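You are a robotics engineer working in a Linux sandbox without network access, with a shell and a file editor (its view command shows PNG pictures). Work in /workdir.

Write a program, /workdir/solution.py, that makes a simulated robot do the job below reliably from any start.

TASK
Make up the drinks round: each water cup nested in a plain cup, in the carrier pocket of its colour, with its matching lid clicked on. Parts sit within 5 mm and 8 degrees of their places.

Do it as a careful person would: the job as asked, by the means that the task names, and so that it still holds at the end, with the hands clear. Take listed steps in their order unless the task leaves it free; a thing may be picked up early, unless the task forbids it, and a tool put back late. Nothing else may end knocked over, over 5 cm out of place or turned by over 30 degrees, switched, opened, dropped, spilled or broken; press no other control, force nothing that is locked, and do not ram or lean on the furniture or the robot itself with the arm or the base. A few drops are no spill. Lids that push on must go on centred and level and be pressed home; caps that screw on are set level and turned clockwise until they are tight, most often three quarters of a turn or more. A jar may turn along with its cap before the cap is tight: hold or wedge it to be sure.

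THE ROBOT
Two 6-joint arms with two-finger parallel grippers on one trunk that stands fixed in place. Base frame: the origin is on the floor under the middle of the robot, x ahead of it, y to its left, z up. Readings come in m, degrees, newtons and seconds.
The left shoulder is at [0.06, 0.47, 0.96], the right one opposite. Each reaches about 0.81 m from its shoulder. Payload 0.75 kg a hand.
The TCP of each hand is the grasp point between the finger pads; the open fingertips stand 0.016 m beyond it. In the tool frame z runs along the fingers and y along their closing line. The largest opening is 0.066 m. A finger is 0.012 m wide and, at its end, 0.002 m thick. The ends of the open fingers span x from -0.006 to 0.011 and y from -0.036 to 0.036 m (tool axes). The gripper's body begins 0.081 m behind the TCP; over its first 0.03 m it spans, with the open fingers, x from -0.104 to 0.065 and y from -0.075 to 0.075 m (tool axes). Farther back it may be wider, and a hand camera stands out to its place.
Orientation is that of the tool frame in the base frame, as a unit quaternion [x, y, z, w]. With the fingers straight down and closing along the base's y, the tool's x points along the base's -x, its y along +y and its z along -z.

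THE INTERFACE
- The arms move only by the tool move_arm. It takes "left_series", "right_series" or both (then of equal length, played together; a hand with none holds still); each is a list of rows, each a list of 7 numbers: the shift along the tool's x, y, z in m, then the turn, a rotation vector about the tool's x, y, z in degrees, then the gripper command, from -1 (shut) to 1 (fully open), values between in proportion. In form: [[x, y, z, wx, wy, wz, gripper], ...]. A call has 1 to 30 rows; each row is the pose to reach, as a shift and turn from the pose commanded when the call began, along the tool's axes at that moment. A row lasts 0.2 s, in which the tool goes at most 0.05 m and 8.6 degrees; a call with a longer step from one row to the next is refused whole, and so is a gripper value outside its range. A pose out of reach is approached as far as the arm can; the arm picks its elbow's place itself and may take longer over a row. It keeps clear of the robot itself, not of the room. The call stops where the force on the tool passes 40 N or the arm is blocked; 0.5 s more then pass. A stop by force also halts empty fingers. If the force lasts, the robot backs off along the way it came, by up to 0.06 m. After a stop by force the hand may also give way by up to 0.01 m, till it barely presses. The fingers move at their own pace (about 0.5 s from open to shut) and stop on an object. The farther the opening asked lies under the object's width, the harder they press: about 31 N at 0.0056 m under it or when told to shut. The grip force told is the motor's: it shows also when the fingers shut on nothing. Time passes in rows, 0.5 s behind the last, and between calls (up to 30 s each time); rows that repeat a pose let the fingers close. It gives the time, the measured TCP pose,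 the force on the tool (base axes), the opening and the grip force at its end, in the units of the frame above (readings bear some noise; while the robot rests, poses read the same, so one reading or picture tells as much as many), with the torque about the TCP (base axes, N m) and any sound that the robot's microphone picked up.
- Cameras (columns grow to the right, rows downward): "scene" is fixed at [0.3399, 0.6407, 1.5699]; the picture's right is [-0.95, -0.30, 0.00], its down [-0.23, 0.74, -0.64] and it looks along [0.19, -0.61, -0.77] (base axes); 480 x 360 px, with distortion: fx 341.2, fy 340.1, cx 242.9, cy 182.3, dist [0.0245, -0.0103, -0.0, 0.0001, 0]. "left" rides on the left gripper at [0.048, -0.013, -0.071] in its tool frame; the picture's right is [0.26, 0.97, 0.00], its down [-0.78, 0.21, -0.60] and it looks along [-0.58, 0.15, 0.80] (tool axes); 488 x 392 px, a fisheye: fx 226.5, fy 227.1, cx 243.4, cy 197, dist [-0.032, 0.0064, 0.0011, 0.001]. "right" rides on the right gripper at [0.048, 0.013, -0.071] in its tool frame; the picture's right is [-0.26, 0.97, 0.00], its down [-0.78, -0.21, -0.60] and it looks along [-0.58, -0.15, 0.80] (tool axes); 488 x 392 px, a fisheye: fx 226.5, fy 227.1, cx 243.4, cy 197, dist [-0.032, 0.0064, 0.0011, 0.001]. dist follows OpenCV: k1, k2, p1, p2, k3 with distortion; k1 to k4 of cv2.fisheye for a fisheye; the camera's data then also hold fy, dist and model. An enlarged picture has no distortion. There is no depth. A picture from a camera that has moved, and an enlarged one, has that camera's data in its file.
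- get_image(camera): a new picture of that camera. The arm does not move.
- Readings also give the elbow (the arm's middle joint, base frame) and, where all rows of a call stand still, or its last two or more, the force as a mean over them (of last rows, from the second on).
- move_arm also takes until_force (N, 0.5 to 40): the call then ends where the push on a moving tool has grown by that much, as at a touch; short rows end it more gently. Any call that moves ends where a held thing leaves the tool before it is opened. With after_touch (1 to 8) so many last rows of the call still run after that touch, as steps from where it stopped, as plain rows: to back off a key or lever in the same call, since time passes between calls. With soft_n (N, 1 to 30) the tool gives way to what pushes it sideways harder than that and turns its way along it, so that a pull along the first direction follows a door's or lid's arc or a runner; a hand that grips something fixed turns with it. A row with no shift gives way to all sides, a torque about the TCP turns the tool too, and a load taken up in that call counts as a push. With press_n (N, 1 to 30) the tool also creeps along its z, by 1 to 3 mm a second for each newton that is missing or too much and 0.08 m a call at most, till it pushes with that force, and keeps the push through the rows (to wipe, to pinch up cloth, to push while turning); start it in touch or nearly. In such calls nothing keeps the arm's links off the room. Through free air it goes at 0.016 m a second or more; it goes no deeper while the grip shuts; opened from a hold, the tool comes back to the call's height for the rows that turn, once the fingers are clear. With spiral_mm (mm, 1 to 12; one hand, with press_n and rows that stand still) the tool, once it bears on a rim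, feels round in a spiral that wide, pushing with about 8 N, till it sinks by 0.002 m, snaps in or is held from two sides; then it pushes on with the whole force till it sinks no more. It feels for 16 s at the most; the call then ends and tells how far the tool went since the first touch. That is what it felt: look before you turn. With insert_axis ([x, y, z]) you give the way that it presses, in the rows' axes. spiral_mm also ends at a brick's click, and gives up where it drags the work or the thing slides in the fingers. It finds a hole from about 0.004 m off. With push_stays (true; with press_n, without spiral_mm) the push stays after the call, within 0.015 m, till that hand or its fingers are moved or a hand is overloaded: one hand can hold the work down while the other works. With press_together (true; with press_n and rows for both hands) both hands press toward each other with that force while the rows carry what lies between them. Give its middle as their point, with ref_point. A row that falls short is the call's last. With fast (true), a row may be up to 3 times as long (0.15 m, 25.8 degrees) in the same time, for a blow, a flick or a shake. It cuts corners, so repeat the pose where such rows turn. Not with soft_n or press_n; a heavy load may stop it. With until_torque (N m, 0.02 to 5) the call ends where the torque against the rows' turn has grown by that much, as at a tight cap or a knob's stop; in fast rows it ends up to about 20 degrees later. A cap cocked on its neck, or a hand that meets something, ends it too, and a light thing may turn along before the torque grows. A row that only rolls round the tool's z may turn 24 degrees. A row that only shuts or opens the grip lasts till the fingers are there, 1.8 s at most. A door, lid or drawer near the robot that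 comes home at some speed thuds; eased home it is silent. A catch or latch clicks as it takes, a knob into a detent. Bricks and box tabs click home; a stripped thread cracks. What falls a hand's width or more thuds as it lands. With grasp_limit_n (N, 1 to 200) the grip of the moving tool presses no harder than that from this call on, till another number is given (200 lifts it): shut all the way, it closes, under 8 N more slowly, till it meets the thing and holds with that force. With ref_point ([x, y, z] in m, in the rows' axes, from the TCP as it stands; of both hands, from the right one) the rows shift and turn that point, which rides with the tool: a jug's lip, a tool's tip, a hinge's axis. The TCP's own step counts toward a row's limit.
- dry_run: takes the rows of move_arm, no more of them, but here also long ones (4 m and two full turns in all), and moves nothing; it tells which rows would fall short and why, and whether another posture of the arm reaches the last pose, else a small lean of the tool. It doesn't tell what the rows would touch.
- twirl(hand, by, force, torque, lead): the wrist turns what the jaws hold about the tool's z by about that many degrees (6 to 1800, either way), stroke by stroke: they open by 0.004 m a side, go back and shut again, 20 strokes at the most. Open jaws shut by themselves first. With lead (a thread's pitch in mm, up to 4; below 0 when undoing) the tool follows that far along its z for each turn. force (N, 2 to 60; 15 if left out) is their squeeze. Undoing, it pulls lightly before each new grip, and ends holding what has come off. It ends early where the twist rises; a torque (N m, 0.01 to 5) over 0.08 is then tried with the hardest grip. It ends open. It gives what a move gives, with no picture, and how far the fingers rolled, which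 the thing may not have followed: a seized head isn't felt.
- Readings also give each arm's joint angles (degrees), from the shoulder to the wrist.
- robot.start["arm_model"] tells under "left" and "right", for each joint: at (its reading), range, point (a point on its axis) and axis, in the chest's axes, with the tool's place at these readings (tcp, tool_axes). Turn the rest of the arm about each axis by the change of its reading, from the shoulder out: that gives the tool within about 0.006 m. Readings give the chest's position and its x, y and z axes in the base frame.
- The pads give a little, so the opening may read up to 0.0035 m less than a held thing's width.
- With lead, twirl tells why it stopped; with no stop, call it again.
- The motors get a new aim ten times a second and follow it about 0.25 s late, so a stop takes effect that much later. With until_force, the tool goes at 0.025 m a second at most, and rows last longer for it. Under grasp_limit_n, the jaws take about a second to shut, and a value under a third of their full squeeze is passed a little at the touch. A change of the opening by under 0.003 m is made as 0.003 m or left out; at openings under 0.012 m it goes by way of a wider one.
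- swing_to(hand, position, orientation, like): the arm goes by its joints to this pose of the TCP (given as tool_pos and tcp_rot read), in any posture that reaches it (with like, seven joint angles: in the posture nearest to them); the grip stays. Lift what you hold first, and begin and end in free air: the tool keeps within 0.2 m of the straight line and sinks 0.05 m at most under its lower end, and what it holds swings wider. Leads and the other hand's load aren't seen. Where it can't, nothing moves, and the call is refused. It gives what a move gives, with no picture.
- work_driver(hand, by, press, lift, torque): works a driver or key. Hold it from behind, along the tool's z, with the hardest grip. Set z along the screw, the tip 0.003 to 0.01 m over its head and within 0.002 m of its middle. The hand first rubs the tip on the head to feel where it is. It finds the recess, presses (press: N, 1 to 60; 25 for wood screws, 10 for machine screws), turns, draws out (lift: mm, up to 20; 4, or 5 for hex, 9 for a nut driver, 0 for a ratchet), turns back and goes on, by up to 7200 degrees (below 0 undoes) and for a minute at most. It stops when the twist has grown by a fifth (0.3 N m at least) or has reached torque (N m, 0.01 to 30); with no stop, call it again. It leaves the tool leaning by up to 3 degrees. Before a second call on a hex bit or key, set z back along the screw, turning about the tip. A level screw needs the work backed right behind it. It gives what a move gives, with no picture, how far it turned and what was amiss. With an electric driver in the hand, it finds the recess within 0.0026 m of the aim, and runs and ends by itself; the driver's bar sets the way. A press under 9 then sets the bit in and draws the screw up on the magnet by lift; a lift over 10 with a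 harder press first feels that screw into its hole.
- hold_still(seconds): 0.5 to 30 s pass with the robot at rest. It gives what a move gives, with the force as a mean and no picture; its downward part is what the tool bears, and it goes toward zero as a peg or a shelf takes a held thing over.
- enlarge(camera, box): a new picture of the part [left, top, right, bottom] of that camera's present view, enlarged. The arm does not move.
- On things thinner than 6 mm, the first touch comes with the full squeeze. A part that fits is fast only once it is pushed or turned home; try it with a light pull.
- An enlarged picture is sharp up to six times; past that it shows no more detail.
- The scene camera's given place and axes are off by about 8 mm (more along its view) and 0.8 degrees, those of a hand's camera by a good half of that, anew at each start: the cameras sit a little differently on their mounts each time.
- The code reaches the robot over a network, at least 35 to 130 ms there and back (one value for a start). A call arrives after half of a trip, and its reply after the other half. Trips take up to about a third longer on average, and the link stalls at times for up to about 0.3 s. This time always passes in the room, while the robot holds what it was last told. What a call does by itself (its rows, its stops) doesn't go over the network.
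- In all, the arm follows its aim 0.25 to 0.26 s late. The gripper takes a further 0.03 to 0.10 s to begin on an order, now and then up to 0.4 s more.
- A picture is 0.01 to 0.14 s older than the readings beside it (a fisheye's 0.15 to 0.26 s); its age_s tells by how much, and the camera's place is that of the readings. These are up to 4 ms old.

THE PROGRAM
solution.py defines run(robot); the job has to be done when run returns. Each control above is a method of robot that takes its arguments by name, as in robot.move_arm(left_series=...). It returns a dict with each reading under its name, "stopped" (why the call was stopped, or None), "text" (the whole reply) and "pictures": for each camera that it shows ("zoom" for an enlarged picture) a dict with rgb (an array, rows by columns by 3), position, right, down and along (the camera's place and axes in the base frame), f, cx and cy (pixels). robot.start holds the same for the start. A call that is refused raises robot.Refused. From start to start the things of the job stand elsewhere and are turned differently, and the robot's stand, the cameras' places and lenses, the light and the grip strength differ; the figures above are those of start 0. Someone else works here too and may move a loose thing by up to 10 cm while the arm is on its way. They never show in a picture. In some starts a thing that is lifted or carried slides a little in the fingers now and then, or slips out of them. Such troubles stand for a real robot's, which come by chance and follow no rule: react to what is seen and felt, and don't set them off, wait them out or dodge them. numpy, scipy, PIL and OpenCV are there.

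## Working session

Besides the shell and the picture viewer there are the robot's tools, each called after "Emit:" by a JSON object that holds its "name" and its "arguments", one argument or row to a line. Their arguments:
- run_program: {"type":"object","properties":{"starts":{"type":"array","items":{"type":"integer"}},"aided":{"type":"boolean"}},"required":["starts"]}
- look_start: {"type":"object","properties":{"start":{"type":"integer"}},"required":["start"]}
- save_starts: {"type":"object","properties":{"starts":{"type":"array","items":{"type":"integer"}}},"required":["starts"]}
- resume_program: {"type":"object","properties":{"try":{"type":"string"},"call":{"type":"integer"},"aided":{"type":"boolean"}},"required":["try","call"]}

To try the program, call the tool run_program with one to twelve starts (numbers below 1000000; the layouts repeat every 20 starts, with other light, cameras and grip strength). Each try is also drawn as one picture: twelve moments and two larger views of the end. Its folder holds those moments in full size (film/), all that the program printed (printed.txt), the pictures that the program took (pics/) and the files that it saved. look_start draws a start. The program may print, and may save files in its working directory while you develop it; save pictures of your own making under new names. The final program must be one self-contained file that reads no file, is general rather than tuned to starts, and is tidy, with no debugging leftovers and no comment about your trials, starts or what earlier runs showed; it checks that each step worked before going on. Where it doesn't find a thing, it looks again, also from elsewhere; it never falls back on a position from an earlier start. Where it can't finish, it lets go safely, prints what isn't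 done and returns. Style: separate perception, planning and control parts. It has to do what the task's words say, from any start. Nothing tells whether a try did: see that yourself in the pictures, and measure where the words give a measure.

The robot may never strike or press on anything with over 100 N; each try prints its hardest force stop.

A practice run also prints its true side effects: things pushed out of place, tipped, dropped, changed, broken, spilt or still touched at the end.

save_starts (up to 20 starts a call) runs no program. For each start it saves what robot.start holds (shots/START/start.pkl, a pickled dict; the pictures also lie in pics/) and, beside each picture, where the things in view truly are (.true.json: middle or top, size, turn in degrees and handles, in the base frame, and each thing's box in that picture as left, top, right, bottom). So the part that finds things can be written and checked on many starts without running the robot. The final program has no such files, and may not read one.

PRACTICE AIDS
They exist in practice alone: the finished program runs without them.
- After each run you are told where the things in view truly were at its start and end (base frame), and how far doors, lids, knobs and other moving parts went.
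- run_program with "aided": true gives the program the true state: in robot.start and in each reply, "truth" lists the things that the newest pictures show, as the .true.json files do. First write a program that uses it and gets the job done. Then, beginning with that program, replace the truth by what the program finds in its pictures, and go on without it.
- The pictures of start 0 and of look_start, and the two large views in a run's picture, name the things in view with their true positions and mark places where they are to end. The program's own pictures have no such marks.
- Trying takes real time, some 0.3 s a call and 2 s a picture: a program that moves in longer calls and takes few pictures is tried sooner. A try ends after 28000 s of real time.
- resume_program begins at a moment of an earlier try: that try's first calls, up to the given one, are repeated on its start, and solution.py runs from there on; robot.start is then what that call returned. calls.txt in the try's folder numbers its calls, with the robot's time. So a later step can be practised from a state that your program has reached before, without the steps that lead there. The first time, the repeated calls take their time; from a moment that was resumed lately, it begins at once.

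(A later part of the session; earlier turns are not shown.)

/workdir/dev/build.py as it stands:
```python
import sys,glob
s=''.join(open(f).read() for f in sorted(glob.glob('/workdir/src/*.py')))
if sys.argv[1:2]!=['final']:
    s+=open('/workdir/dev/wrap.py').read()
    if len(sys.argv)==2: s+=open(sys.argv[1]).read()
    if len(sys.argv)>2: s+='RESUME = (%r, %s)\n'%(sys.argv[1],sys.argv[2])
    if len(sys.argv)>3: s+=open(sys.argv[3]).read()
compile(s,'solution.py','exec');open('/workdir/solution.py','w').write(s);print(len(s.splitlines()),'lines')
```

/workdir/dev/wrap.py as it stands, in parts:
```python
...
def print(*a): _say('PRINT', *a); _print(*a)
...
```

View /workdir/runs/042_start88/film.png

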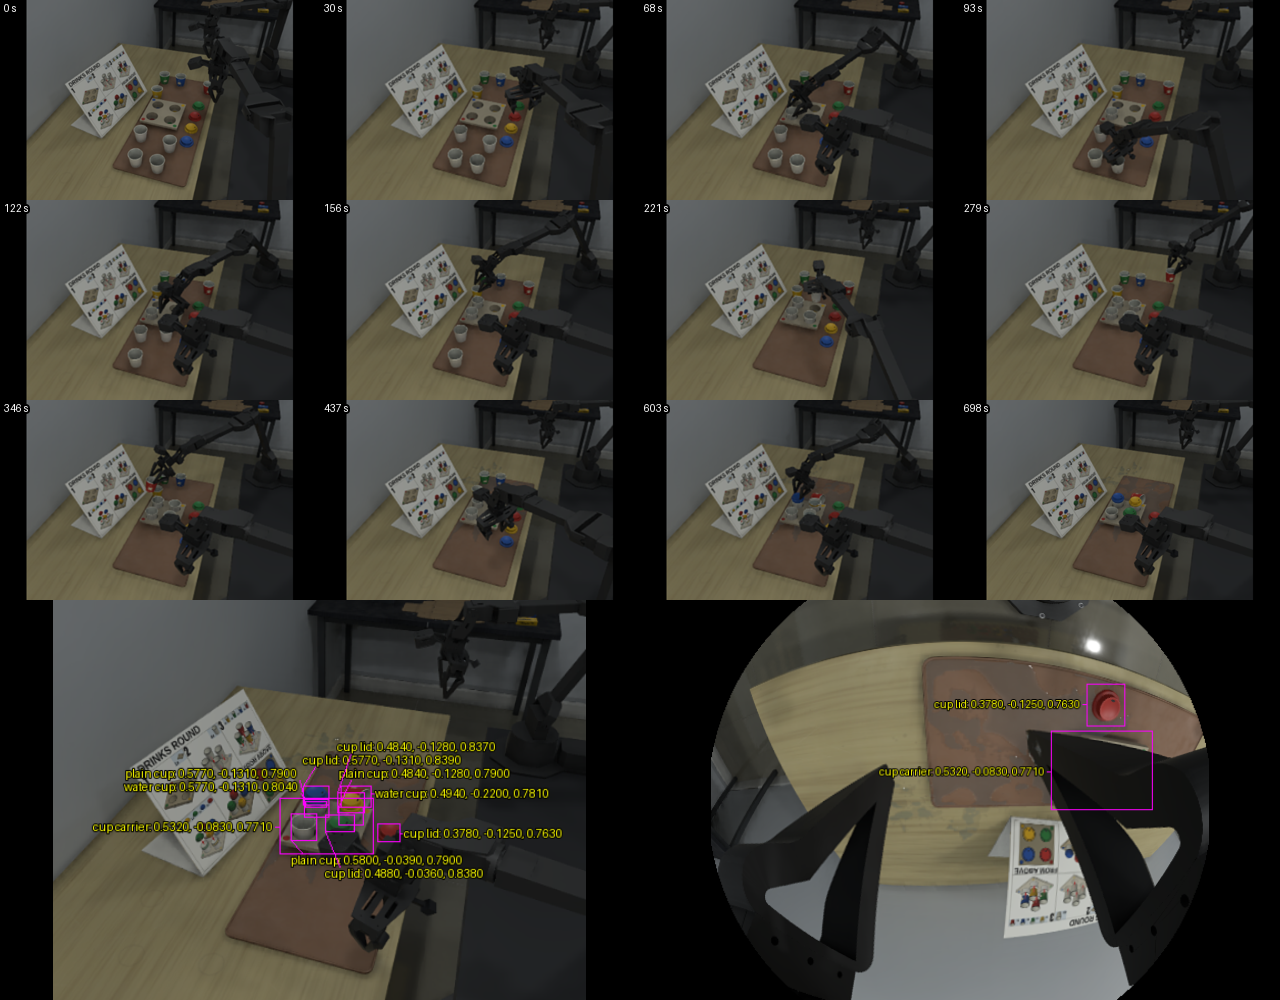

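```bash
cd /workdir; ls runs/042_start88 runs/042_start88/film | head -40; head -c 1500 runs/042_start88/calls.txt; echo; grep -n -i -B2 -A1 "reach\|swing" runs/042_start88/calls.txt | cut -c1-220 | head -120
```

```text
runs/042_start88:
calls.txt
film
film.png
pics
printed.txt
solution.py

runs/042_start88/film:
00_0s.png
01_30s.png
02_68s.png
03_93s.png
04_122s.png
05_156s.png
06_221s.png
07_279s.png
08_346s.png
09_437s.png
10_603s.png
11_698s.png
1 0.8 s swing_to
2 3.5 s move_arm
3 4.3 s swing_to
4 8.1 s move_arm
5 8.1 s get_image
6 12.4 s move_arm
7 16.0 s move_arm
8 16.1 s get_image
9 20.4 s move_arm
10 20.5 s get_image
11 23.7 s move_arm
12 23.7 s get_image
13 26.7 s move_arm
14 29.9 s move_arm
15 29.9 s get_image
16 33.8 s move_arm
17 38.4 s move_arm
18 38.4 s get_image
19 41.7 s move_arm
20 41.8 s get_image
21 44.1 s move_arm
22 45.5 s move_arm
23 46.8 s move_arm
24 46.9 s get_image
25 49.6 s move_arm
26 51.0 s move_arm
27 54.0 s move_arm
28 54.0 s get_image
29 54.9 s swing_to
30 58.1 s move_arm
31 58.1 s get_image
32 61.0 s move_arm
33 61.1 s get_image
34 63.5 s move_arm
35 65.7 s move_arm
36 67.8 s move_arm
37 70.8 s move_arm
38 70.8 s get_image
39 76.9 s move_arm
40 79.9 s move_arm
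41 79.9 s get_image
42 83.2 s move_arm
43 83.3 s get_image
44 85.6 s move_arm
45 86.9 s move_arm
46 88.3 s move_arm
47 89.6 s move_arm
48 91.0 s move_arm
49 91.0 s get_image
50 93.4 s move_arm
51 94.8 s move_arm
52 97.7 s move_arm
53 97.8 s get_image
54 99.3 s swing_to
55 102.2 s move_arm
56 106.0 s move_arm
57 106.0 s get_image
58 108.0 s move_arm
59 110.1 s move_arm
60 113.1 s move_arm
61 113.1 s get_image
62 117.2 s move_arm
63 121.5 s move_arm
64 121.6 s get_image
65 124.9 s move_arm
66 124.9 s get_image
67 127.2 s move_arm
68 127.3 s get_image
69 129.6 s move_arm
70 130.9 s move_arm
71 133.9 s move_arm
72 133.9 s get_image
73 134.8 s swing_to
74 138.2 s move_arm
75 138.3 s get_image
76 141.2 s move_arm
77 141.2 s get_image
78 1
1:1 0.8 s swing_to
2-2 3.5 s move_arm
3:3 4.3 s swing_to
4-4 8.1 s move_arm
--
27-27 54.0 s move_arm
28-28 54.0 s get_image
29:29 54.9 s swing_to
30-30 58.1 s move_arm
--
52-52 97.7 s move_arm
53-53 97.8 s get_image
54:54 99.3 s swing_to
55-55 102.2 s move_arm
--
71-71 133.9 s move_arm
72-72 133.9 s get_image
73:73 134.8 s swing_to
74-74 138.2 s move_arm
--
97-97 178.8 s move_arm
98-98 178.9 s get_image
99:99 179.9 s swing_to
100-100 182.8 s move_arm
--
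119-119 215.8 s move_arm
120-120 215.9 s get_image
121:121 216.9 s swing_to
122-122 221.4 s move_arm
--
159-159 279.0 s get_image
160-160 283.6 s move_arm
161:161 284.4 s swing_to
162-162 289.1 s move_arm
163:163 289.9 s swing_to
164-164 294.8 s move_arm
165:165 295.6 s swing_to
166-166 300.2 s move_arm
167:167 301.0 s swing_to
168-168 306.1 s move_arm
169:169 306.9 s swing_to
170-170 311.9 s move_arm
171:171 312.8 s swing_to
172-172 317.5 s move_arm
173:173 318.3 s swing_to
174-174 323.3 s move_arm
175:175 324.1 s swing_to
176-176 328.8 s move_arm
177:177 329.6 s swing_to
178-178 334.1 s move_arm
179:179 334.9 s swing_to
180-180 339.6 s move_arm
181:181 340.4 s swing_to
182-182 345.4 s move_arm
183:183 346.2 s swing_to
184-184 351.1 s move_arm
185:185 351.9 s swing_to
186-186 356.9 s move_arm
187:187 357.8 s swing_to
188-188 362.8 s move_arm
189:189 363.6 s swing_to
190-190 368.4 s move_arm
191:191 369.2 s swing_to
192-192 374.3 s move_arm
193:193 375.1 s swing_to
194-194 380.1 s move_arm
195:195 380.9 s swing_to
196-196 385.6 s move_arm
197:197 386.5 s swing_to
198-198 391.1 s move_arm
199:199 391.9 s swing_to
200-200 396.9 s move_arm
201:201 397.8 s swing_to
202-202 402.9 s move_arm
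203:203 403.7 s swing_to
204-204 403.7 s get_image
```

```bash
cd /workdir; cat dev/wrap.py; cat dev/sheet.py; ls runs/042_start88/pics | grep png | tr '\n' ' ' | cut -c1-2500; sed -n 150,162p runs/042_start88/calls.txt;  sed -n 200,215p runs/042_start88/calls.txt
```

```text
# ---------------- development wrapper (not part of the final program) ----------------
import io, pickle, time, traceback, os
np.set_printoptions(precision=1, suppress=True, linewidth=220)
class _P(pickle.Pickler):
    def persistent_id(s, o):
        if isinstance(o, _Robot): return ('robot', '')
        if isinstance(o, type) and o.__name__ == 'Refused': return ('refused', '')
        if isinstance(o, type) and globals().get(o.__name__) is o and o.__module__ == Pose.__module__: return ('class', o.__name__)
class _U(pickle.Unpickler):
    robot = None
    def persistent_load(s, k): return s.robot if k[0] == 'robot' else getattr(s.robot, 'Refused', KeyError) if k[0] == 'refused' else globals()[k[1]]
    def find_class(s, m, n): return getattr(s.robot, 'Refused', KeyError) if n == 'Refused' else super().find_class(m, n)
def _dumps(o):
    f = io.BytesIO(); _P(f).dump(o); return f.getvalue()
def _loads(b, robot=None):
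    u = _U(io.BytesIO(b)); u.robot = robot; o = u.load(); job = o[0] if isinstance(o, tuple) else o
    for t in job.scene.things + [a.held for a in job.arms.values() if a.held]:
        if not hasattr(t, 'clicked'): t.clicked = False
        if not hasattr(t, 'shades'): t.shades = np.zeros((0, 3), np.float32)
    return o
_LOG, _LOOKS, _CALLS, _CHECK = [], [], [], {}
def _say(*a): _LOG.append(' '.join(str(x) for x in a))
_print = print
def print(*a): _say('PRINT', *a); _print(*a)
class _Robot:
    def __init__(s, r):
        s.r, s.start, s.Refused, s.n, s.truth, s.t = r, r.start, r.Refused, 0, None, 0
    def __getattr__(s, name):
        if name.startswith('__'): raise AttributeError(name)
        def call(**kw):
            s.n += 1; r = getattr(s.r, name)(**kw); s.t = r.get('time_s', s.t)
            if name == 'get_image': s.pic = r['pictures'][kw['camera']]; s.truth = r.get('truth')
            _CALLS.append((s.n, name, kw, {k: v for k, v in r.items() if k not in ('pictures', 'text')}))
            odd = {k: v for k, v in r.items() if not k.startswith(('left_', 'right_', 'chest', 'left joints allow', 'right joints allow')) and k not in ('text', 'pictures', 'truth', 'time_s', 'taken') and v is not None}
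            if odd: _say('   #%d ODD' % s.n, {k: v for k, v in odd.items() if not k.startswith('stopped in')})
            return r
        return call
def _short(t): return ''.join(w[0] for w in str(t).split()) if t.kind != 'carrier' else 'C'
def _radial(arm, v):
    a = bearing(arm.frame.p - arm.chain.shoulder); return turn(UP * -a) @ v
def _wrap(cls, name):
    def deco(f):
        g = getattr(cls, name); setattr(cls, name, lambda s, *a, **k: f(g, s, *a, **k))
    return deco
@_wrap(Arm, 'follow')
def _(g, s, path):
    q0 = s.q.copy()
    try: g(s, path)
    finally:
        d = s.frame_at(path[-1]).twist_to(s.frame)
        _say('   #%d %s move n%d err' % (s.robot.n, s.hand[0], len(path)), _radial(s, d[:3]) * 1000, _radial(s, d[3:]) / DEG, 'want', np.round((path[-1] - q0) / DEG, 2).tolist(), 'miss', np.round((s.q - path[-1]) / DEG, 2).tolist(), 'F', s.reply[s.hand + '_ft_force'])
@_wrap(Arm, 'set_fingers')
def _(g, s, o, *a):
    f = s.frame; g(s, o, *a)
    _say('   #%d fingers %.3f -> %.4f force %s drift' % (s.robot.n, o, s.opening, s.reply[s.hand + '_finger_force']), _radial(s, s.frame.p - f.p) * 1000)
@_wrap(Arm, 'push')
def _(g, s, q, f):
    g(s, q, f); d = s.frame_at(q).twist_to(s.frame)
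    _say('   #%d push %d' % (s.robot.n, f), _radial(s, d[:3]) * 1000, _radial(s, d[3:]) / DEG, 'F', _radial(s, np.array(s.reply[s.hand + '_ft_force'])), 'op', s.opening)
@_wrap(Job, 'look')
def _(g, s, arm):
    state, t0, f0, g0 = _dumps(s), time.time(), arm.body.tool(arm.q)[0], arm.grip
    try: return g(s, arm)
    finally:
        R = arm.robot; pic = dict(R.pic); pic['rgb'] = cv2.imencode('.png', np.asarray(pic['rgb']))[1]
        _LOOKS.append(dict(n=R.n, hand=arm.hand, state=state, pic=pic, truth=R.truth))
        d = f0.twist_to(arm.body.tool(arm.q)[0]); held = ''
        if arm.held:
            e = (f0 @ g0.inverse()).twist_to(f0 @ arm.grip.inverse())
            held = 'HELD %.2f sq%.3f %s %s' % (arm.held.match or 0, arm.held.squeeze, _radial(arm, e[:3]) * 1000, _radial(arm, e[3:]) / DEG)
        _say('  #%d LOOK%d %s t%.0f' % (R.n, len(_LOOKS) - 1, arm.hand[0], R.t), _radial(arm, d[:3]) * 1000, _radial(arm, d[3:]) / DEG, held,
             ' '.join('%s:%.0f' % (_short(t), 100 * t.match) for t in s.scene.things if t.match is not None),
             'MISSING %d' % len(s.scene.missing([a.held for a in s.arms.values() if a.held])) if s.scene.missing([a.held for a in s.arms.values() if a.held]) else '')
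@_wrap(Job, 'steer')
def _(g, s, arm, mark, goal, h, tol):
    g(s, arm, mark, goal, h, tol); d = goal().shifted(h * UP).twist_to(arm.frame)
    _say('  steered z%.3f' % (goal().p[2] + h), _radial(arm, d[:3]) * 1000, _radial(arm, d[3:]) / DEG, 'q', arm.q / DEG)
@_wrap(Job, 'take')
def _(g, s, p):
    _say('TAKE', p.hand, p.thing, p.thing.pose.p * 1000, 'pocket', p.pocket, 'tilt %.0f cost %.1f' % (np.degrees(np.arccos(-p.grip.R[2, 2])), p.cost)); g(s, p)
@_wrap(Job, 'deliver')
def _(g, s, p):
    t, pocket = p.thing, p.pocket; _say(' DELIVER', t); g(s, p)
    st = s.scene.stacks[pocket]
    if t in st:
        d = s.scene.seat(pocket, st.index(t)).twist_to(t.pose); _say(' SEATED', t, d[:3] * 1000, d[3:] / DEG, t.match, t.pose.p * 1000)
@_wrap(Job, 'step')
def _(g, s):
    R = s.arms['left'].robot; _CHECK[R.n] = _dumps((s, None, None)); _say('STEP at call', R.n); return g(s)
@_wrap(Job, 'recover')
def _(g, s, *a):
    s._n = getattr(s, '_n', 0) + 1
    if s._n > MAX_SETBACKS: raise RuntimeError('too many setbacks')
    return g(s, *a)
MAX_SETBACKS = 10
_run = run
def run(robot):
    R = _Robot(robot); t0 = time.time()
    try:
        if RESUME:
            R.n = RESUME[1]
            D = pickle.load(open('/workdir/runs/%s/dev.pkl' % RESUME[0], 'rb'))
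            if R.n in D['check']: job, hand, pocket = _loads(D['check'][R.n], R)
            else:
                L = [L for L in D['looks'] if L['n'] == R.n + 1][0]; job, hand, pocket = _loads(L['state'], R), L['hand'], None
            experiment(job, hand, pocket, R)
        elif 'fresh' in globals(): fresh(Job(R), R)
        else: _run(R)
    except BaseException as e:
        if type(e).__name__ in ('KeyboardInterrupt', 'SystemExit'): raise
        _say(traceback.format_exc()); _print(traceback.format_exc()[-500:])
    finally:
        _print('calls', R.n, 'looks', len(_LOOKS), 'robot time', R.t, 'wall %.0f' % (time.time() - t0))
        open('log.txt', 'w').write('\n'.join(_LOG) + '\n')
        pickle.dump(dict(looks=_LOOKS, calls=_CALLS, check=_CHECK, truth=robot.start.get('truth')), open('dev.pkl', 'wb'))
def experiment(job, hand, pocket, R):
    job.carry_out()
RESUME = None
import sys,cv2,glob,numpy as np
run=sys.argv[1]; ns=sys.argv[2:]
fs=sorted(glob.glob(f'/workdir/runs/{run}/pics/*.png'))
sel=[]
for n in ns:
    if '-' in n:
        a,b=map(int,n.split('-')); sel+=[f for f in fs if a<=int(f.split('/')[-1][:3])<=b]
    else: sel+=[f for f in fs if int(f.split('/')[-1][:3])==int(n)]
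ims=[]
for f in sel:
    im=cv2.imread(f); im=cv2.resize(im,(488,392)); im=np.clip(im*(170/np.percentile(im.mean(2),85)),0,255).astype(np.uint8)
    cv2.putText(im,f.split('/')[-1][:-4],(3,18),0,0.6,(0,255,255),2); ims.append(im)
c=3 if len(ims)<=9 else 4
while len(ims)%c: ims.append(ims[0]*0)
m=np.vstack([np.hstack(ims[i:i+c]) for i in range(0,len(ims),c)])
if c==4: m=cv2.resize(m,None,fx=.8,fy=.8,interpolation=cv2.INTER_AREA)
cv2.imwrite('/workdir/pics/m.png',m); print(len(sel))
000_left.png 000_right.png 000_scene.png 006_left.png 010_right.png 012_right.png 015_right.png 019_left.png 023_right.png 025_right.png 030_right.png 035_right.png 039_right.png 042_right.png 048_right.png 052_left.png 055_left.png 062_left.png 067_left.png 073_left.png 078_left.png 082_right.png 084_right.png 086_right.png 091_right.png 095_right.png 097_right.png 107_right.png 110_left.png 114_left.png 117_left.png 122_left.png 125_left.png 128_left.png 134_left.png 136_left.png 139_left.png 143_left.png 147_left.png 151_left.png 153_left.png 159_left.png 162_right.png 166_right.png 168_right.png 174_right.png 181_right.png 187_right.png 191_right.png 242_right.png 246_right.png 248_right.png 250_right.png 252_right.png 254_right.png 256_right.png 259_left.png 262_left.png 264_left.png 266_left.png 269_right.png 271_right.png 273_right.png 276_right.png 278_right.png 281_left.png 284_right.png 286_right.png 288_right.png 292_right.png 294_right.png 296_right.png 302_right.png 304_right.png 307_right.png 309_right.png 312_right.png 314_right.png 316_right.png 321_right.png 324_right.png 326_right.png 328_right.png 331_right.png 333_right.png 335_right.png 341_right.png 343_right.png 346_right.png 348_right.png 351_right.png 353_right.png 355_right.png 366_right.png 368_right.png 370_right.png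 376_right.png 379_right.png 382_right.png 384_right.png 395_right.png 397_right.png 400_right.png 403_right.png 407_right.png 409_right.png 411_right.png 423_right.png 
150 264.8 s get_image
151 266.3 s move_arm
152 267.7 s move_arm
153 269.0 s move_arm
154 270.4 s move_arm
155 271.8 s move_arm
156 271.8 s get_image
157 274.4 s move_arm
158 279.0 s move_arm
159 279.0 s get_image
160 283.6 s move_arm
161 284.4 s swing_to
162 289.1 s move_arm
200 396.9 s move_arm
201 397.8 s swing_to
202 402.9 s move_arm
203 403.7 s swing_to
204 403.7 s get_image
205 410.6 s move_arm
206 413.3 s move_arm
207 413.3 s get_image
208 415.5 s move_arm
209 415.6 s get_image
210 418.3 s move_arm
211 418.4 s get_image
212 421.5 s move_arm
213 421.5 s get_image
214 424.5 s move_arm
215 424.6 s get_image
```

View /workdir/runs/042_start77/film.png

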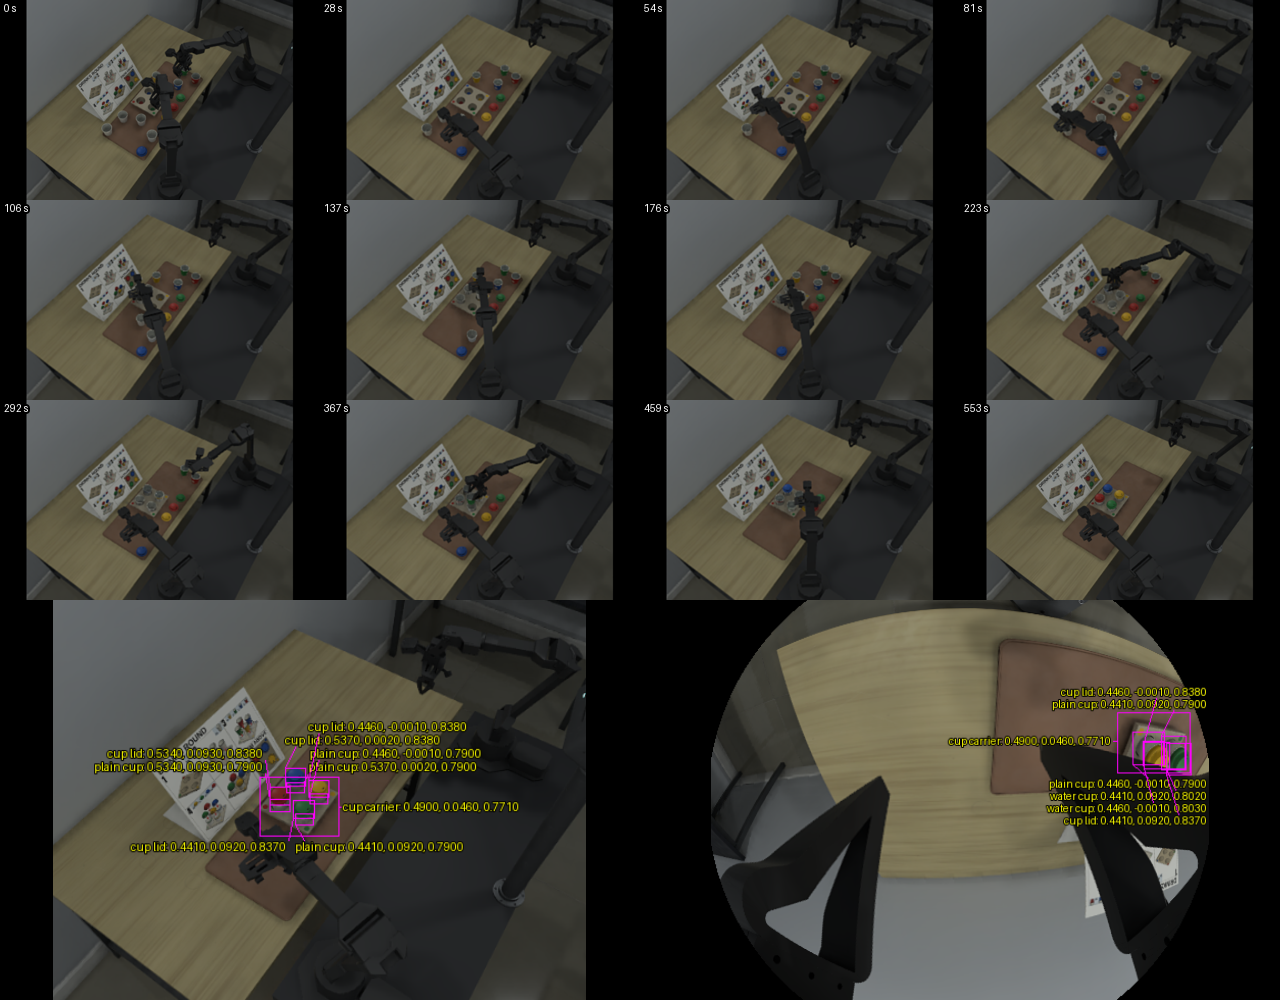

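```bash
cd /workdir; sed -i 's/^MAX_SETBACKS = 10/MAX_SETBACKS = 8/' dev/wrap.py; python3 dev/build.py; cat dev/off.py; python3 - <<'E'
import re
L=[l.split() for l in open('/workdir/runs/042_start77/calls.txt')]
t=0;o=[]
for l in L:
    o.append('%s:%s%.1f'%(l[0],l[3][0],float(l[1])-t)); t=float(l[1])
print(' '.join(o[100:215]))
E
ls runs/042_start77/pics | grep png | tr '\n' ' ' | sed 's/\.png//g'
```

```text
2032 lines
"""offline replay of a final-build run's pictures: off.py RUN TWIN first last [draw...]"""
from rl import *
import json
def pictures(run):
    for f in sorted(glob.glob('/workdir/runs/%s/pics/*.png'%run)):
        n,hand=f.split('/')[-1][:-4].split('_')
        if int(n)==0 or hand=='scene': continue
        d=json.load(open(f[:-3]+'json'));d['rgb']=cv2.imread(f)[...,::-1].copy();yield int(n),hand,d
class F2:
    n=0;t=0;truth=None
    def get_image(s,camera): return {'pictures':{camera:s.pic}}
def fresh_job(twin):
    D=dev(twin);R=F2();job=S._loads(D['looks'][0]['state'],R);nom={}
    for hand in HANDS:
        L=[L for L in D['looks'] if L['hand']==hand][0];j=S._loads(L['state'],R);p=dict(L['pic']);p['rgb']=cv2.imdecode(p['rgb'],1)
        nom[hand]=tool_reading(j.arms[hand].reply,hand).inverse()@Picture(p).pose
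    return job,R,nom
def feed(job,R,nom,hand,d,opening=.066):
    arm=job.arms[hand];arm.robot=R;R.pic=d;tool=Picture(d).pose@nom[hand].inverse()
    arm.q=arm.chain.joints_at(tool,arm.chain.joints_for(arm.chain.bends(tool.p,tool.R)));arm.opening=opening
    arm.reply=dict(arm.reply);arm.reply[hand+'_tool_pos']=tool.p;arm.reply[hand+'_tcp_rot']=Rotation.from_matrix(tool.R).as_quat()
    view=arm.view();job.scene.begin(view);view.aim();job.scene.observe(view);return view
if __name__=='__main__':
    job,R,nom=fresh_job(sys.argv[2]);ims=[]
    for n,hand,d in pictures(sys.argv[1]):
        if int(sys.argv[3])<=n<=int(sys.argv[4]):
            v=feed(job,R,nom,hand,d)
            print(n,hand,' '.join('%s(%.0f,%.0f):%s'%(S._short(t),*(t.pose.p[:2]*1000),'-' if t.match is None else int(100*t.match)) for t in job.scene.things if t.kind=='cup'),job.missing)
            if str(n) in sys.argv[5:]: ims.append(dbg_draw(v.picture,job.scene.located))
    if ims: mont(ims,'/workdir/pics/m.png',min(2,len(ims)),1,1 if len(ims)==1 else .8)
101:g0.2 102:m4.0 103:m3.5 104:g0.1 105:m3.5 106:g0.1 107:m2.5 108:m1.4 109:m1.5 110:m1.4 111:g0.2 112:m2.5 113:m3.0 114:g0.2 115:m4.1 116:g0.1 117:m2.1 118:m1.4 119:m1.4 120:m1.4 121:g0.1 122:m3.3 123:m1.8 124:m2.3 125:m2.2 126:m1.4 127:m2.3 128:m3.0 129:g0.1 130:m5.2 131:m3.5 132:g0.1 133:m4.6 134:m3.8 135:g0.1 136:m3.9 137:g0.1 138:m2.6 139:m1.4 140:g0.1 141:m2.3 142:m3.3 143:g0.1 144:m3.3 145:g0.1 146:m2.8 147:m1.4 148:m1.5 149:g0.1 150:m3.2 151:m2.3 152:m2.2 153:m3.0 154:g0.2 155:m6.8 156:g0.1 157:m4.0 158:m1.4 159:m1.4 160:m1.5 161:m1.4 162:g0.1 163:m2.6 164:m1.4 165:m1.4 166:m1.5 167:m1.4 168:g0.1 169:m2.9 170:m3.5 171:g0.1 172:m6.9 173:m2.2 174:g0.1 175:m2.4 176:m1.4 177:m1.4 178:g0.1 179:m3.3 180:m1.8 181:m1.4 182:m2.3 183:m3.0 184:g0.1 185:m5.2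 186:g0.1 187:m4.1 188:g0.2 189:m2.3 190:g0.1 191:m2.3 192:m3.4 193:g0.2 194:m5.0 195:g0.2 196:m2.6 197:g0.2 198:m3.2 199:m2.2 200:m2.3 201:m3.0 202:g0.1 203:m4.7 204:m5.8 205:g0.2 206:m3.9 207:g0.2 208:m3.4 209:m2.4 210:g0.2 211:m3.7 212:g0.2 213:m2.3 214:m1.5 215:m1.5
000_left 000_right 000_scene 006_left 010_right 013_right 015_right 019_left 022_left 024_left 027_left 029_left 032_left 037_left 040_left 044_left 051_left 053_left 056_left 058_left 063_left 067_left 071_left 077_left 080_left 082_left 085_left 090_left 093_left 096_left 102_left 104_left 107_left 109_left 114_left 117_left 119_left 125_left 129_right 131_right 137_right 140_right 143_right 148_right 157_right 161_left 164_right 167_right 170_right 173_right 175_right 180_right 185_right 188_right 194_right 201_right 204_right 208_right 212_right 219_right 221_right 223_right 225_right 228_right 231_right 233_right 238_right 242_left 244_left 247_left 249_left 253_left 257_left 259_left 261_left 273_left 275_left 277_left 279_left 283_left 285_left 287_left 297_left 299_left 302_left 304_left 307_left 309_left 311_left 319_left 321_left 323_left 325_left 328_left 330_left 333_left 341_left 
```

Emit:
{"name": "run_program", "arguments": {
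  "starts": [88,77,82,83],
  "aided": true
}}

```text
start 88: the program ran to its end; ended at 573 s after 335 calls; force stops 0; side effects: none; picture: runs/043_start88/film.png
truly, at the start (base frame, m): cup carrier middle [0.532, -0.083, 0.771], turned -91.0 degrees; plain cup middle [0.589, 0.095, 0.786], turned 1.0 degrees; water cup middle [0.349, -0.354, 0.786], turned 106.0 degrees; plain cup middle [0.561, 0.235, 0.786], turned 75.0 degrees; water cup middle [0.517, -0.388, 0.786], turned -96.0 degrees; plain cup middle [0.446, 0.118, 0.786], turned -91.0 degrees; water cup middle [0.614, -0.384, 0.786], turned -63.0 degrees; plain cup middle [0.465, 0.239, 0.786], turned -42.0 degrees; water cup middle [0.612, -0.23, 0.786], turned -86.0 degrees; cup lid middle [0.378, -0.125, 0.763], turned -91.0 degrees; cup lid middle [0.382, 0.055, 0.763], turned -91.0 degrees; cup lid middle [0.376, -0.215, 0.763], turned -91.0 degrees; cup lid middle [0.38, -0.035, 0.763], turned -91.0 degrees; drinks tray middle [0.487, -0.082, 0.754], turned -91.0 degrees
truly, at the end (base frame, m): cup carrier middle [0.532, -0.084, 0.771], turned -91.0 degrees; plain cup middle [0.485, -0.038, 0.79], turned -13.0 degrees; water cup middle [0.577, -0.04, 0.803], turned 127.0 degrees; plain cup middle [0.485, -0.13, 0.79], turned 44.0 degrees; water cup middle [0.576, -0.132, 0.803], turned -76.0 degrees; plain cup middle [0.577, -0.04, 0.79], turned -107.0 degrees; water cup middle [0.485, -0.038, 0.802], turned -31.0 degrees; plain cup middle [0.576, -0.132, 0.79], turned -76.0 degrees; water cup middle [0.485, -0.13, 0.801], turned -64.0 degrees; cup lid middle [0.577, -0.04, 0.838], turned -91.0 degrees; cup lid middle [0.576, -0.132, 0.838], turned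 -90.0 degrees; cup lid middle [0.485, -0.038, 0.838], turned -90.0 degrees; cup lid middle [0.485, -0.13, 0.837], turned -92.0 degrees
The round is made up.
calls 335 looks 101 robot time 573.1 wall 640

start 77: the program ran to its end; ended at 504 s after 278 calls; force stops 0; side effects: none; picture: runs/043_start77/film.png
truly, at the start (base frame, m): cup carrier middle [0.491, 0.035, 0.771], turned -89.0 degrees; plain cup middle [0.552, 0.247, 0.786], turned -14.0 degrees; water cup middle [0.333, -0.281, 0.786], turned 79.0 degrees; plain cup middle [0.573, 0.373, 0.786], turned -40.0 degrees; water cup middle [0.405, -0.167, 0.786], turned -89.0 degrees; plain cup middle [0.444, 0.202, 0.786], turned -178.0 degrees; water cup middle [0.435, -0.302, 0.786], turned -178.0 degrees; plain cup middle [0.324, 0.256, 0.786], turned 46.0 degrees; water cup middle [0.562, -0.137, 0.786], turned -122.0 degrees; cup lid middle [0.339, -0.013, 0.763], turned -89.0 degrees; cup lid middle [0.327, 0.358, 0.763], turned 5.0 degrees; cup lid middle [0.341, -0.103, 0.763], turned -89.0 degrees; cup lid middle [0.337, 0.077, 0.763], turned -89.0 degrees; drinks tray middle [0.446, 0.034, 0.754], turned -89.0 degrees
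truly, at the end (base frame, m): cup carrier middle [0.491, 0.035, 0.771], turned -89.0 degrees; plain cup middle [0.536, -0.009, 0.79], turned -33.0 degrees; water cup middle [0.536, 0.082, 0.803], turned 92.0 degrees; plain cup middle [0.536, 0.082, 0.79], turned -70.0 degrees; water cup middle [0.536, -0.009, 0.803], turned -87.0 degrees; plain cup middle [0.446, -0.01, 0.79], turned 164.0 degrees; water cup middle [0.443, 0.082, 0.802], turned -141.0 degrees; plain cup middle [0.443, 0.082, 0.79], turned 39.0 degrees; water cup middle [0.446, -0.01, 0.802], turned -106.0 degrees; cup lid middle [0.536, 0.082, 0.838], turned -88.0 degrees; cup lid middle [0.536, -0.009, 0.838], turned -90.0 degrees; cup lid middle [0.443, 0.082, 0.838], turned -91.0 degrees; cup lid middle [0.446, -0.01, 0.838], turned -88.0 degrees
The round is made up.
calls 278 looks 92 robot time 504.0 wall 606

start 82: the program ran to its end; ended at 566 s after 325 calls; force stops 0; side effects: none; picture: runs/043_start82/film.png
truly, at the start (base frame, m): cup carrier middle [0.476, -0.055, 0.771], turned -90.0 degrees; plain cup middle [0.526, 0.097, 0.786], turned 154.0 degrees; water cup middle [0.367, -0.342, 0.786], turned 7.0 degrees; plain cup middle [0.504, 0.25, 0.786], turned -90.0 degrees; water cup middle [0.387, -0.256, 0.786], turned -90.0 degrees; plain cup middle [0.296, 0.21, 0.786], turned -8.0 degrees; water cup middle [0.495, -0.394, 0.786], turned -112.0 degrees; plain cup middle [0.412, 0.254, 0.786], turned 134.0 degrees; water cup middle [0.549, -0.259, 0.786], turned 127.0 degrees; cup lid middle [0.319, 0.098, 0.763], turned 48.0 degrees; cup lid middle [0.424, 0.13, 0.763], turned 179.0 degrees; cup lid middle [0.323, -0.191, 0.763], turned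 -90.0 degrees; cup lid middle [0.322, -0.011, 0.763], turned -90.0 degrees; drinks tray middle [0.431, -0.055, 0.754], turned -90.0 degrees
truly, at the end (base frame, m): cup carrier middle [0.476, -0.055, 0.771], turned -90.0 degrees; plain cup middle [0.521, -0.01, 0.79], turned 143.0 degrees; water cup middle [0.521, -0.01, 0.804], turned 18.0 degrees; plain cup middle [0.43, -0.01, 0.79], turned -120.0 degrees; water cup middle [0.522, -0.1, 0.803], turned -95.0 degrees; plain cup middle [0.522, -0.1, 0.79], turned -41.0 degrees; water cup middle [0.43, -0.01, 0.804], turned -69.0 degrees; plain cup middle [0.429, -0.103, 0.79], turned 110.0 degrees; water cup middle [0.429, -0.103, 0.802], turned 146.0 degrees; cup lid middle [0.521, -0.01, 0.839], turned -92.0 degrees; cup lid middle [0.522, -0.1, 0.838], turned -91.0 degrees; cup lid middle [0.43, -0.01, 0.84], turned -87.0 degrees; cup lid middle [0.429, -0.103, 0.837], turned -89.0 degrees
The round is made up.
calls 325 looks 93 robot time 566.3 wall 622

start 83: the program ran to its end; ended at 623 s after 350 calls; force stops 0; side effects: none; picture: runs/043_start83/film.png
truly, at the start (base frame, m): cup carrier middle [0.532, -0.056, 0.771], turned -91.0 degrees; plain cup middle [0.616, 0.184, 0.786], turned 170.0 degrees; water cup middle [0.405, -0.352, 0.786], turned 26.0 degrees; plain cup middle [0.612, 0.278, 0.786], turned 62.0 degrees; water cup middle [0.469, -0.254, 0.786], turned 37.0 degrees; plain cup middle [0.498, 0.191, 0.786], turned 40.0 degrees; water cup middle [0.58, -0.367, 0.786], turned -64.0 degrees; plain cup middle [0.383, 0.27, 0.786], turned -35.0 degrees; water cup middle [0.603, -0.269, 0.786], turned -153.0 degrees; cup lid middle [0.378, -0.097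, 0.763], turned -91.0 degrees; cup lid middle [0.382, 0.083, 0.763], turned -91.0 degrees; cup lid middle [0.375, -0.187, 0.763], turned -91.0 degrees; cup lid middle [0.38, -0.007, 0.763], turned -91.0 degrees; drinks tray middle [0.487, -0.055, 0.754], turned -91.0 degrees
truly, at the end (base frame, m): cup carrier middle [0.532, -0.057, 0.771], turned -92.0 degrees; plain cup middle [0.487, -0.01, 0.79], turned 150.0 degrees; water cup middle [0.579, -0.013, 0.803], turned 44.0 degrees; plain cup middle [0.579, -0.013, 0.79], turned 26.0 degrees; water cup middle [0.576, -0.105, 0.803], turned 36.0 degrees; plain cup middle [0.576, -0.105, 0.79], turned 18.0 degrees; water cup middle [0.487, -0.01, 0.802], turned -30.0 degrees; plain cup middle [0.484, -0.102, 0.79], turned -63.0 degrees; water cup middle [0.484, -0.102, 0.801], turned -135.0 degrees; cup lid middle [0.579, -0.013, 0.838], turned -91.0 degrees; cup lid middle [0.487, -0.01, 0.838], turned -92.0 degrees
Setback: the left arm was stopped: stopped in row 9 (left hand): the held thing left the tool; the commanded pose is now the measured one
Setback: the left arm was stopped: stopped in row 6 (left hand): the held thing left the tool; the commanded pose is now the measured one
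Setback: the right arm was stopped: right hand out of reach, approached as far as the arm can
The round is made up.
calls 350 looks 103 robot time 622.5 wall 693
```

```bash
cd /workdir; grep -n "TAKE\|PRINT\|DELIVER" runs/043_start88/log.txt | cut -c1-150; echo; grep -n -B7 -A12 "PRINT Setback: the right" runs/043_start83/log.txt | cut -c1-330
```

```text
26:TAKE right plain cup [442.3 122.6 755.1] pocket 0 tilt 44 cost 4.1
44: DELIVER plain cup
58:TAKE left plain cup [460.1 242.3 755.2] pocket 3 tilt 16 cost 11.4
74: DELIVER plain cup
84:TAKE right plain cup [474.   66.1 755.1] pocket 3 tilt 36 cost 2.2
105: DELIVER plain cup
120:TAKE left plain cup [584.7  99.6 755.4] pocket 1 tilt 32 cost 1.3
144: DELIVER plain cup
160:TAKE left plain cup [556.3 239.3 755.4] pocket 2 tilt 48 cost 10.3
174: DELIVER plain cup
188:TAKE right red water cup [ 347.9 -349.9  755.1] pocket 0 tilt 36 cost 2.4
202: DELIVER red water cup
219:TAKE right blue water cup [ 517.4 -382.7  754.8] pocket 3 tilt 24 cost 0.4
232: DELIVER blue water cup
245:TAKE right green water cup [ 614.4 -377.1  755.1] pocket 1 tilt 20 cost 0.2
260: DELIVER green water cup
273:TAKE right yellow water cup [ 611.5 -223.2  755.1] pocket 2 tilt 20 cost 0.1
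286: DELIVER yellow water cup
299:TAKE right red lid [ 376.7 -120.7  755. ] pocket 0 tilt 32 cost 2.5
312: DELIVER red lid
335:TAKE right blue lid [378.7  59.1 754.7] pocket 3 tilt 24 cost 0.4
351: DELIVER blue lid
369:TAKE right green lid [ 375.6 -210.9  755. ] pocket 1 tilt 20 cost 0.2
382: DELIVER green lid
402:TAKE right yellow lid [377.6 -30.9 754.6] pocket 2 tilt 16 cost 0.0
415: DELIVER yellow lid
437:PRINT The round is made up.

214-   #168 r move n1 err [-0.4 -3.6 -0.2] [-0.3  0.1 -1. ] want [-0.06, 0.18, -0.07, -0.0, -0.75, -0.01] miss [-0.1, -0.0, 0.0, 2.99, 0.02, -2.41] F [-6.5, -3.6, 5.1]
215-   #169 r move n1 err [-0.8 -1.  -0.2] [-0.1  0.1 -0.8] want [0.53, 0.01, -0.02, -0.0, -0.07, 0.44] miss [0.33, -0.03, 0.03, 3.21, 0.03, -2.35] F [1.3, -0.8, -3.5]
216-  #170 LOOK50 r t305 [-0.4 -0.   0.3] [ 0.  -0.1 -0. ]  ywc:88 rwc:82 gwc:95 bwc:100 
217-  steered z0.755 [-1.  -0.9  0.1] [-0.1  0.1 -1.8] q [ 20.3   8.1 146.5  12.1 -16.1 -10.7]
218-   #171 fingers 0.047 -> 0.0535 force 7.4 drift [-0.2 -0.6  0.1]
219-   #172 ODD {'right hand out of reach, approached as far as the arm can': "row 7 (row 7: the arm can't take that pose from this posture; short by 0.006 m and 0.0 degrees)"}
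220-   #173 r move n9 err [ -0.1   0.6 -31.1] [ 0.2 -0.3 -0.6] want [-2.11, -18.59, -4.76, -8.84, 23.6, 4.0] miss [0.31, 5.48, 2.69, 17.03, -8.49, -16.23] F [0.2, -1.3, 2.6]
221:PRINT Setback: the right arm was stopped: right hand out of reach, approached as far as the arm can
222-   #174 r move n5 err [ 0.8 -4.8  2.6] [-0.2 -0.9 -0.7] want [-1.24, -5.56, -2.43, -5.21, 8.34, 2.78] miss [-0.64, -0.58, 0.45, 0.31, -0.78, -0.36] F [-1.8, 1.5, -10.2]
223-STEP at call 174
224- DELIVER red water cup
225-   #175 r move n18 err [ 0.9 -8.4 -4.5] [-0.3 -0.  -0.7] want [25.25, 59.48, -92.08, -19.01, 33.87, 23.4] miss [-0.61, 0.43, 0.08, -0.39, -0.53, 0.2] F [-18.1, -17.8, -2.5]
226-  #176 LOOK51 r t319 [ 0.1 -0.3 -0.2] [0. 0. 0.] HELD 0.98 sq0.104 [ 1.6 -0.5 -1.2] [ 1.3 -0.8  0. ] pc:96 pc:100 
227-   #177 r move n3 err [ 2.6 -6.  -4.4] [-0.  -0.3 -0.5] want [1.16, 0.52, 0.66, -1.44, -0.36, 0.62] miss [-0.5, 0.68, -0.3, -0.07, -0.68, 0.07] F [6.5, 4.0, 4.3]
228-   #178 r move n1 err [-1.  -3.  -2.8] [ 0.1  0.3 -0.4] want [0.52, -0.67, 0.29, -0.05, 0.7, 0.12] miss [-0.25, 0.18, 0.06, -0.05, 0.08, 0.26] F [17.2, 15.0, -4.4]
229-   #179 r move n1 err [ 2.8 -2.4  2.2] [-0.2 -0.8 -0.1] want [0.26, -0.18, -0.06, 0.0, -0.07, -0.17] miss [-0.16, -0.09, 0.09, -0.2, -0.78, 0.0] F [4.4, 3.3, -6.0]
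230-   #180 r move n1 err [ 2.8 -2.5  2.1] [-0.3 -0.7  0.2] want [0.2, 0.1, -0.11, 0.0, 0.81, 0.3] miss [-0.17, -0.05, 0.01, -0.13, -0.71, -0.32] F [-3.7, -3.3, 0.5]
231-   #181 r move n1 err [-0.7 -1.8 -0.1] [0.  0.1 0.1] want [0.2, 0.06, -0.03, 0.0, 0.73, 0.52] miss [-0.23, -0.16, 0.28, 0.38, -0.09, -0.54] F [-3.9, -3.7, -2.8]
232-  #182 LOOK52 r t327 [-0.1  0.1 -0.2] [ 0.  0. -0.] HELD 0.95 sq0.106 [-0.1  0.  -0. ] [-0.   0.1 -0. ] C:100 pc:90 pc:100 
233-  steered z0.830 [-0.9 -1.5 -0.3] [ 0.   0.2 -0.2] q [42.3 49.1 51.3 -4.5 39.7  3.2]
```

```bash
cd /workdir; grep -n -B9 -A8 "PRINT Setback: the left" runs/043_start83/log.txt | cut -c1-260; python3 dev/sheet.py 042_start88 174-246
```

```text
49-  #42 LOOK13 l t80 [0.1 0.5 0.4] [0.1 0.  0.1]  C:100 pc:99 pc:93 
50-  steered z0.779 [1.5 0.8 2.8] [ 0.3 -0.7 -0.1] q [33.1 29.4 91.4 -0.2 40.   4. ]
51-   #43 l move n6 err [ 1.6 -1.   1. ] [-0.  -0.4  0.1] want [-0.04, 2.97, 0.55, 0.3, -2.8, 0.01] miss [0.13, -0.11, 0.07, -0.1, -0.39, 0.32] F [1.7, -1.7, 4.0]
52-   #44 l move n1 err [-0.1 -0.1 -0.1] [-0.  -0.  -0.2] want [-0.11, 0.11, -0.07, 0.01, 0.39, -0.05] miss [-0.01, -0.03, 0.1, 0.09, -0.12, -0.22] F [-6.5, 3.1, 2.6]
53-  #45 LOOK14 l t84 [ 0.5 -0.1 -0.3] [ 0.1 -0.  -0.1]  pc:100 pc:86 
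54-  steered z0.755 [ 0.4 -0.  -0.4] [ 0.1 -0.1 -0. ] q [33.1 32.3 92.   0.1 37.1  4.1]
55-   #46 fingers 0.055 -> 0.0552 force 1.1 drift [0.2 0.2 0.3]
56-   #47 ODD {'stopped': 'stopped in row 9 (left hand): the held thing left the tool; the commanded pose is now the measured one'}
57-   #47 l move n9 err [ -2.    1.1 -11.5] [0.3 0.2 0.3] want [0.0, -8.12, -5.56, 0.24, 13.68, -0.34] miss [0.07, 0.59, 1.36, -0.54, -1.77, 0.59] F [-3.8, 3.2, -1.8]
58:PRINT Setback: the left arm was stopped: stopped in row 9 (left hand): the held thing left the tool; the commanded pose is now the measured one
59-   #48 l move n1 err [ 4.1 -0.9 12.2] [-0.2 -1.2 -0. ] want [0.0, -0.83, -1.0, 0.04, 1.83, -0.06] miss [0.0, -0.95, -0.73, 0.25, 0.5, -0.14] F [3.8, -2.4, -3.8]
60-STEP at call 49
61-   #51 l move n6 err [ 2.9  0.6 -0.1] [ 0.  -0.1  0.1] want [-0.43, -16.09, 6.28, 1.45, 18.59, -4.19] miss [-0.06, 0.46, -0.59, -0.05, -0.01, 0.08] F [9.8, -7.2, 0.8]
62-  #52 LOOK15 l t94 [-0.7 -0.2 -0.5] [-0.3 -0.  -0. ]  pc:80 yl:99 bl:100 pc:100 pc:97 
63-TAKE left plain cup [490.9 189.7 755. ] pocket 3 tilt 16 cost 13.1
64-   #53 l move n6 err [-0.  -0.2 -1. ] [-0.3  0.2 -0.1] want [-0.05, 17.4, -6.86, 0.86, -18.36, -3.7] miss [-0.13, 0.22, -0.19, 0.39, 0.18, -0.41] F [-10.1, 6.7, -0.1]
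65-  #54 LOOK16 l t98 [-0.1 -0.3  0.6] [0.1 0.  0. ]  C:93 pc:84 yl:100 bl:100 pc:98 
66-   #55 l move n11 err [ 0.5 -0.3  0. ] [-0.1 -0.1 -0.1] want [0.04, 5.38, 4.84, -0.02, -10.46, -0.14] miss [-0.03, 0.04, -0.06, 0.21, -0.04, -0.27] F [3.3, -1.3, 3.5]
--
178- DELIVER plain cup
179-   #142 l move n19 err [-1.3 -1.5 -2.9] [ 0.2  0.1 -0. ] want [19.69, 62.08, -100.37, 7.8, 38.05, -11.23] miss [0.21, -0.25, 0.97, -0.31, -0.61, 0.2] F [-15.2, 20.9, -1.6]
180-  #143 LOOK43 l t256 [-0.4 -0.9 -1. ] [ 0.   0.2 -0.1] HELD 0.98 sq0.059 [-0.2 -0.1  0.3] [ 0.  -0.3 -0. ] C:88 rwc:93 bwc:95 pc:93 pc:100 
181-   #144 l move n8 err [-1.   0.1 -1.6] [-0.2  0.2 -0.1] want [-0.26, 3.04, 3.17, 0.92, -6.21, -0.94] miss [-0.09, 0.03, 0.18, 0.35, 0.03, -0.3] F [1.3, -3.4, 4.8]
182-  #145 LOOK44 l t259 [0.1 0.3 0.2] [-0.   0.1  0. ] HELD 0.94 sq0.058 [-0.   0.  -0.1] [0.  0.1 0. ] C:99 gl:100 rwc:90 bwc:91 pc:81 pc:96 
183-  steered z0.795 [-1.   0.4 -1.5] [-0.2  0.4 -0.1] q [52.6 57.8 42.8  7.2 37.2 -8.2]
184-   #146 l move n6 err [ 0.5  0.9 -0.3] [-0.2  0.2  0.1] want [0.12, 2.1, 1.78, 0.21, -4.3, -0.41] miss [-0.13, 0.4, -0.81, 0.18, 0.6, -0.03] F [3.2, -3.4, 3.9]
185-   #147 ODD {'stopped': 'stopped in row 6 (left hand): the held thing left the tool; the commanded pose is now the measured one'}
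186-   #147 l move n3 err [-1.3 -0.7 -3.9] [-0.2  0.1 -0.2] want [0.11, 0.05, 0.91, -0.0, -1.14, -0.21] miss [-0.05, 0.08, 0.59, 0.66, -0.49, -0.63] F [4.4, -5.8, 0.7]
187:PRINT Setback: the left arm was stopped: stopped in row 6 (left hand): the held thing left the tool; the commanded pose is now the measured one
188-   #148 l move n9 err [ 3.4  0.5 21.5] [ 0.2 -1.7 -0.3] want [-0.02, -5.63, -6.51, -1.51, 12.08, 1.94] miss [-0.05, -1.56, -0.38, 0.14, 0.25, -0.46] F [-2.5, 2.6, -6.5]
189-STEP at call 148
190- DELIVER plain cup
191-   #150 l move n1 err [-0.   1.8  2. ] [ 0.3 -0.  -0.2] want [0.06, 1.51, -0.59, -0.52, 0.09, 0.93] miss [-0.12, -0.05, -0.29, -0.04, 0.35, -0.38] F [-9.3, 14.1, 0.5]
192-  #151 LOOK45 l t269 [ 0.2  0.  -0.4] [ 0.  -0.   0.1] HELD 0.89 sq0.039 [-0.3  0.3  5.3] [0.4 0.1 0. ] C:86 rwc:93 bwc:95 pc:100 pc:98 
193-   #152 l move n10 err [-0.5 -1.2 -2.8] [-0.  -0.1 -0.2] want [-0.03, 2.9, 5.47, 1.7, -8.3, -1.41] miss [0.07, -0.1, 0.81, 0.3, -0.81, -0.36] F [0.7, -1.9, 3.5]
194-  #153 LOOK46 l t273 [-0.   0.7  0.2] [ 0.1  0.  -0. ] HELD 0.95 sq0.038 [-0.1  0.   0.1] [0.1 0.1 0. ] C:99 gl:100 rwc:92 bwc:95 pc:74 pc:100 
195-  steered z0.795 [-0.6 -0.3 -2.5] [ 0.2 -0.  -0.1] q [52.6 57.8 44.2  8.  35.3 -8.9]
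6
```

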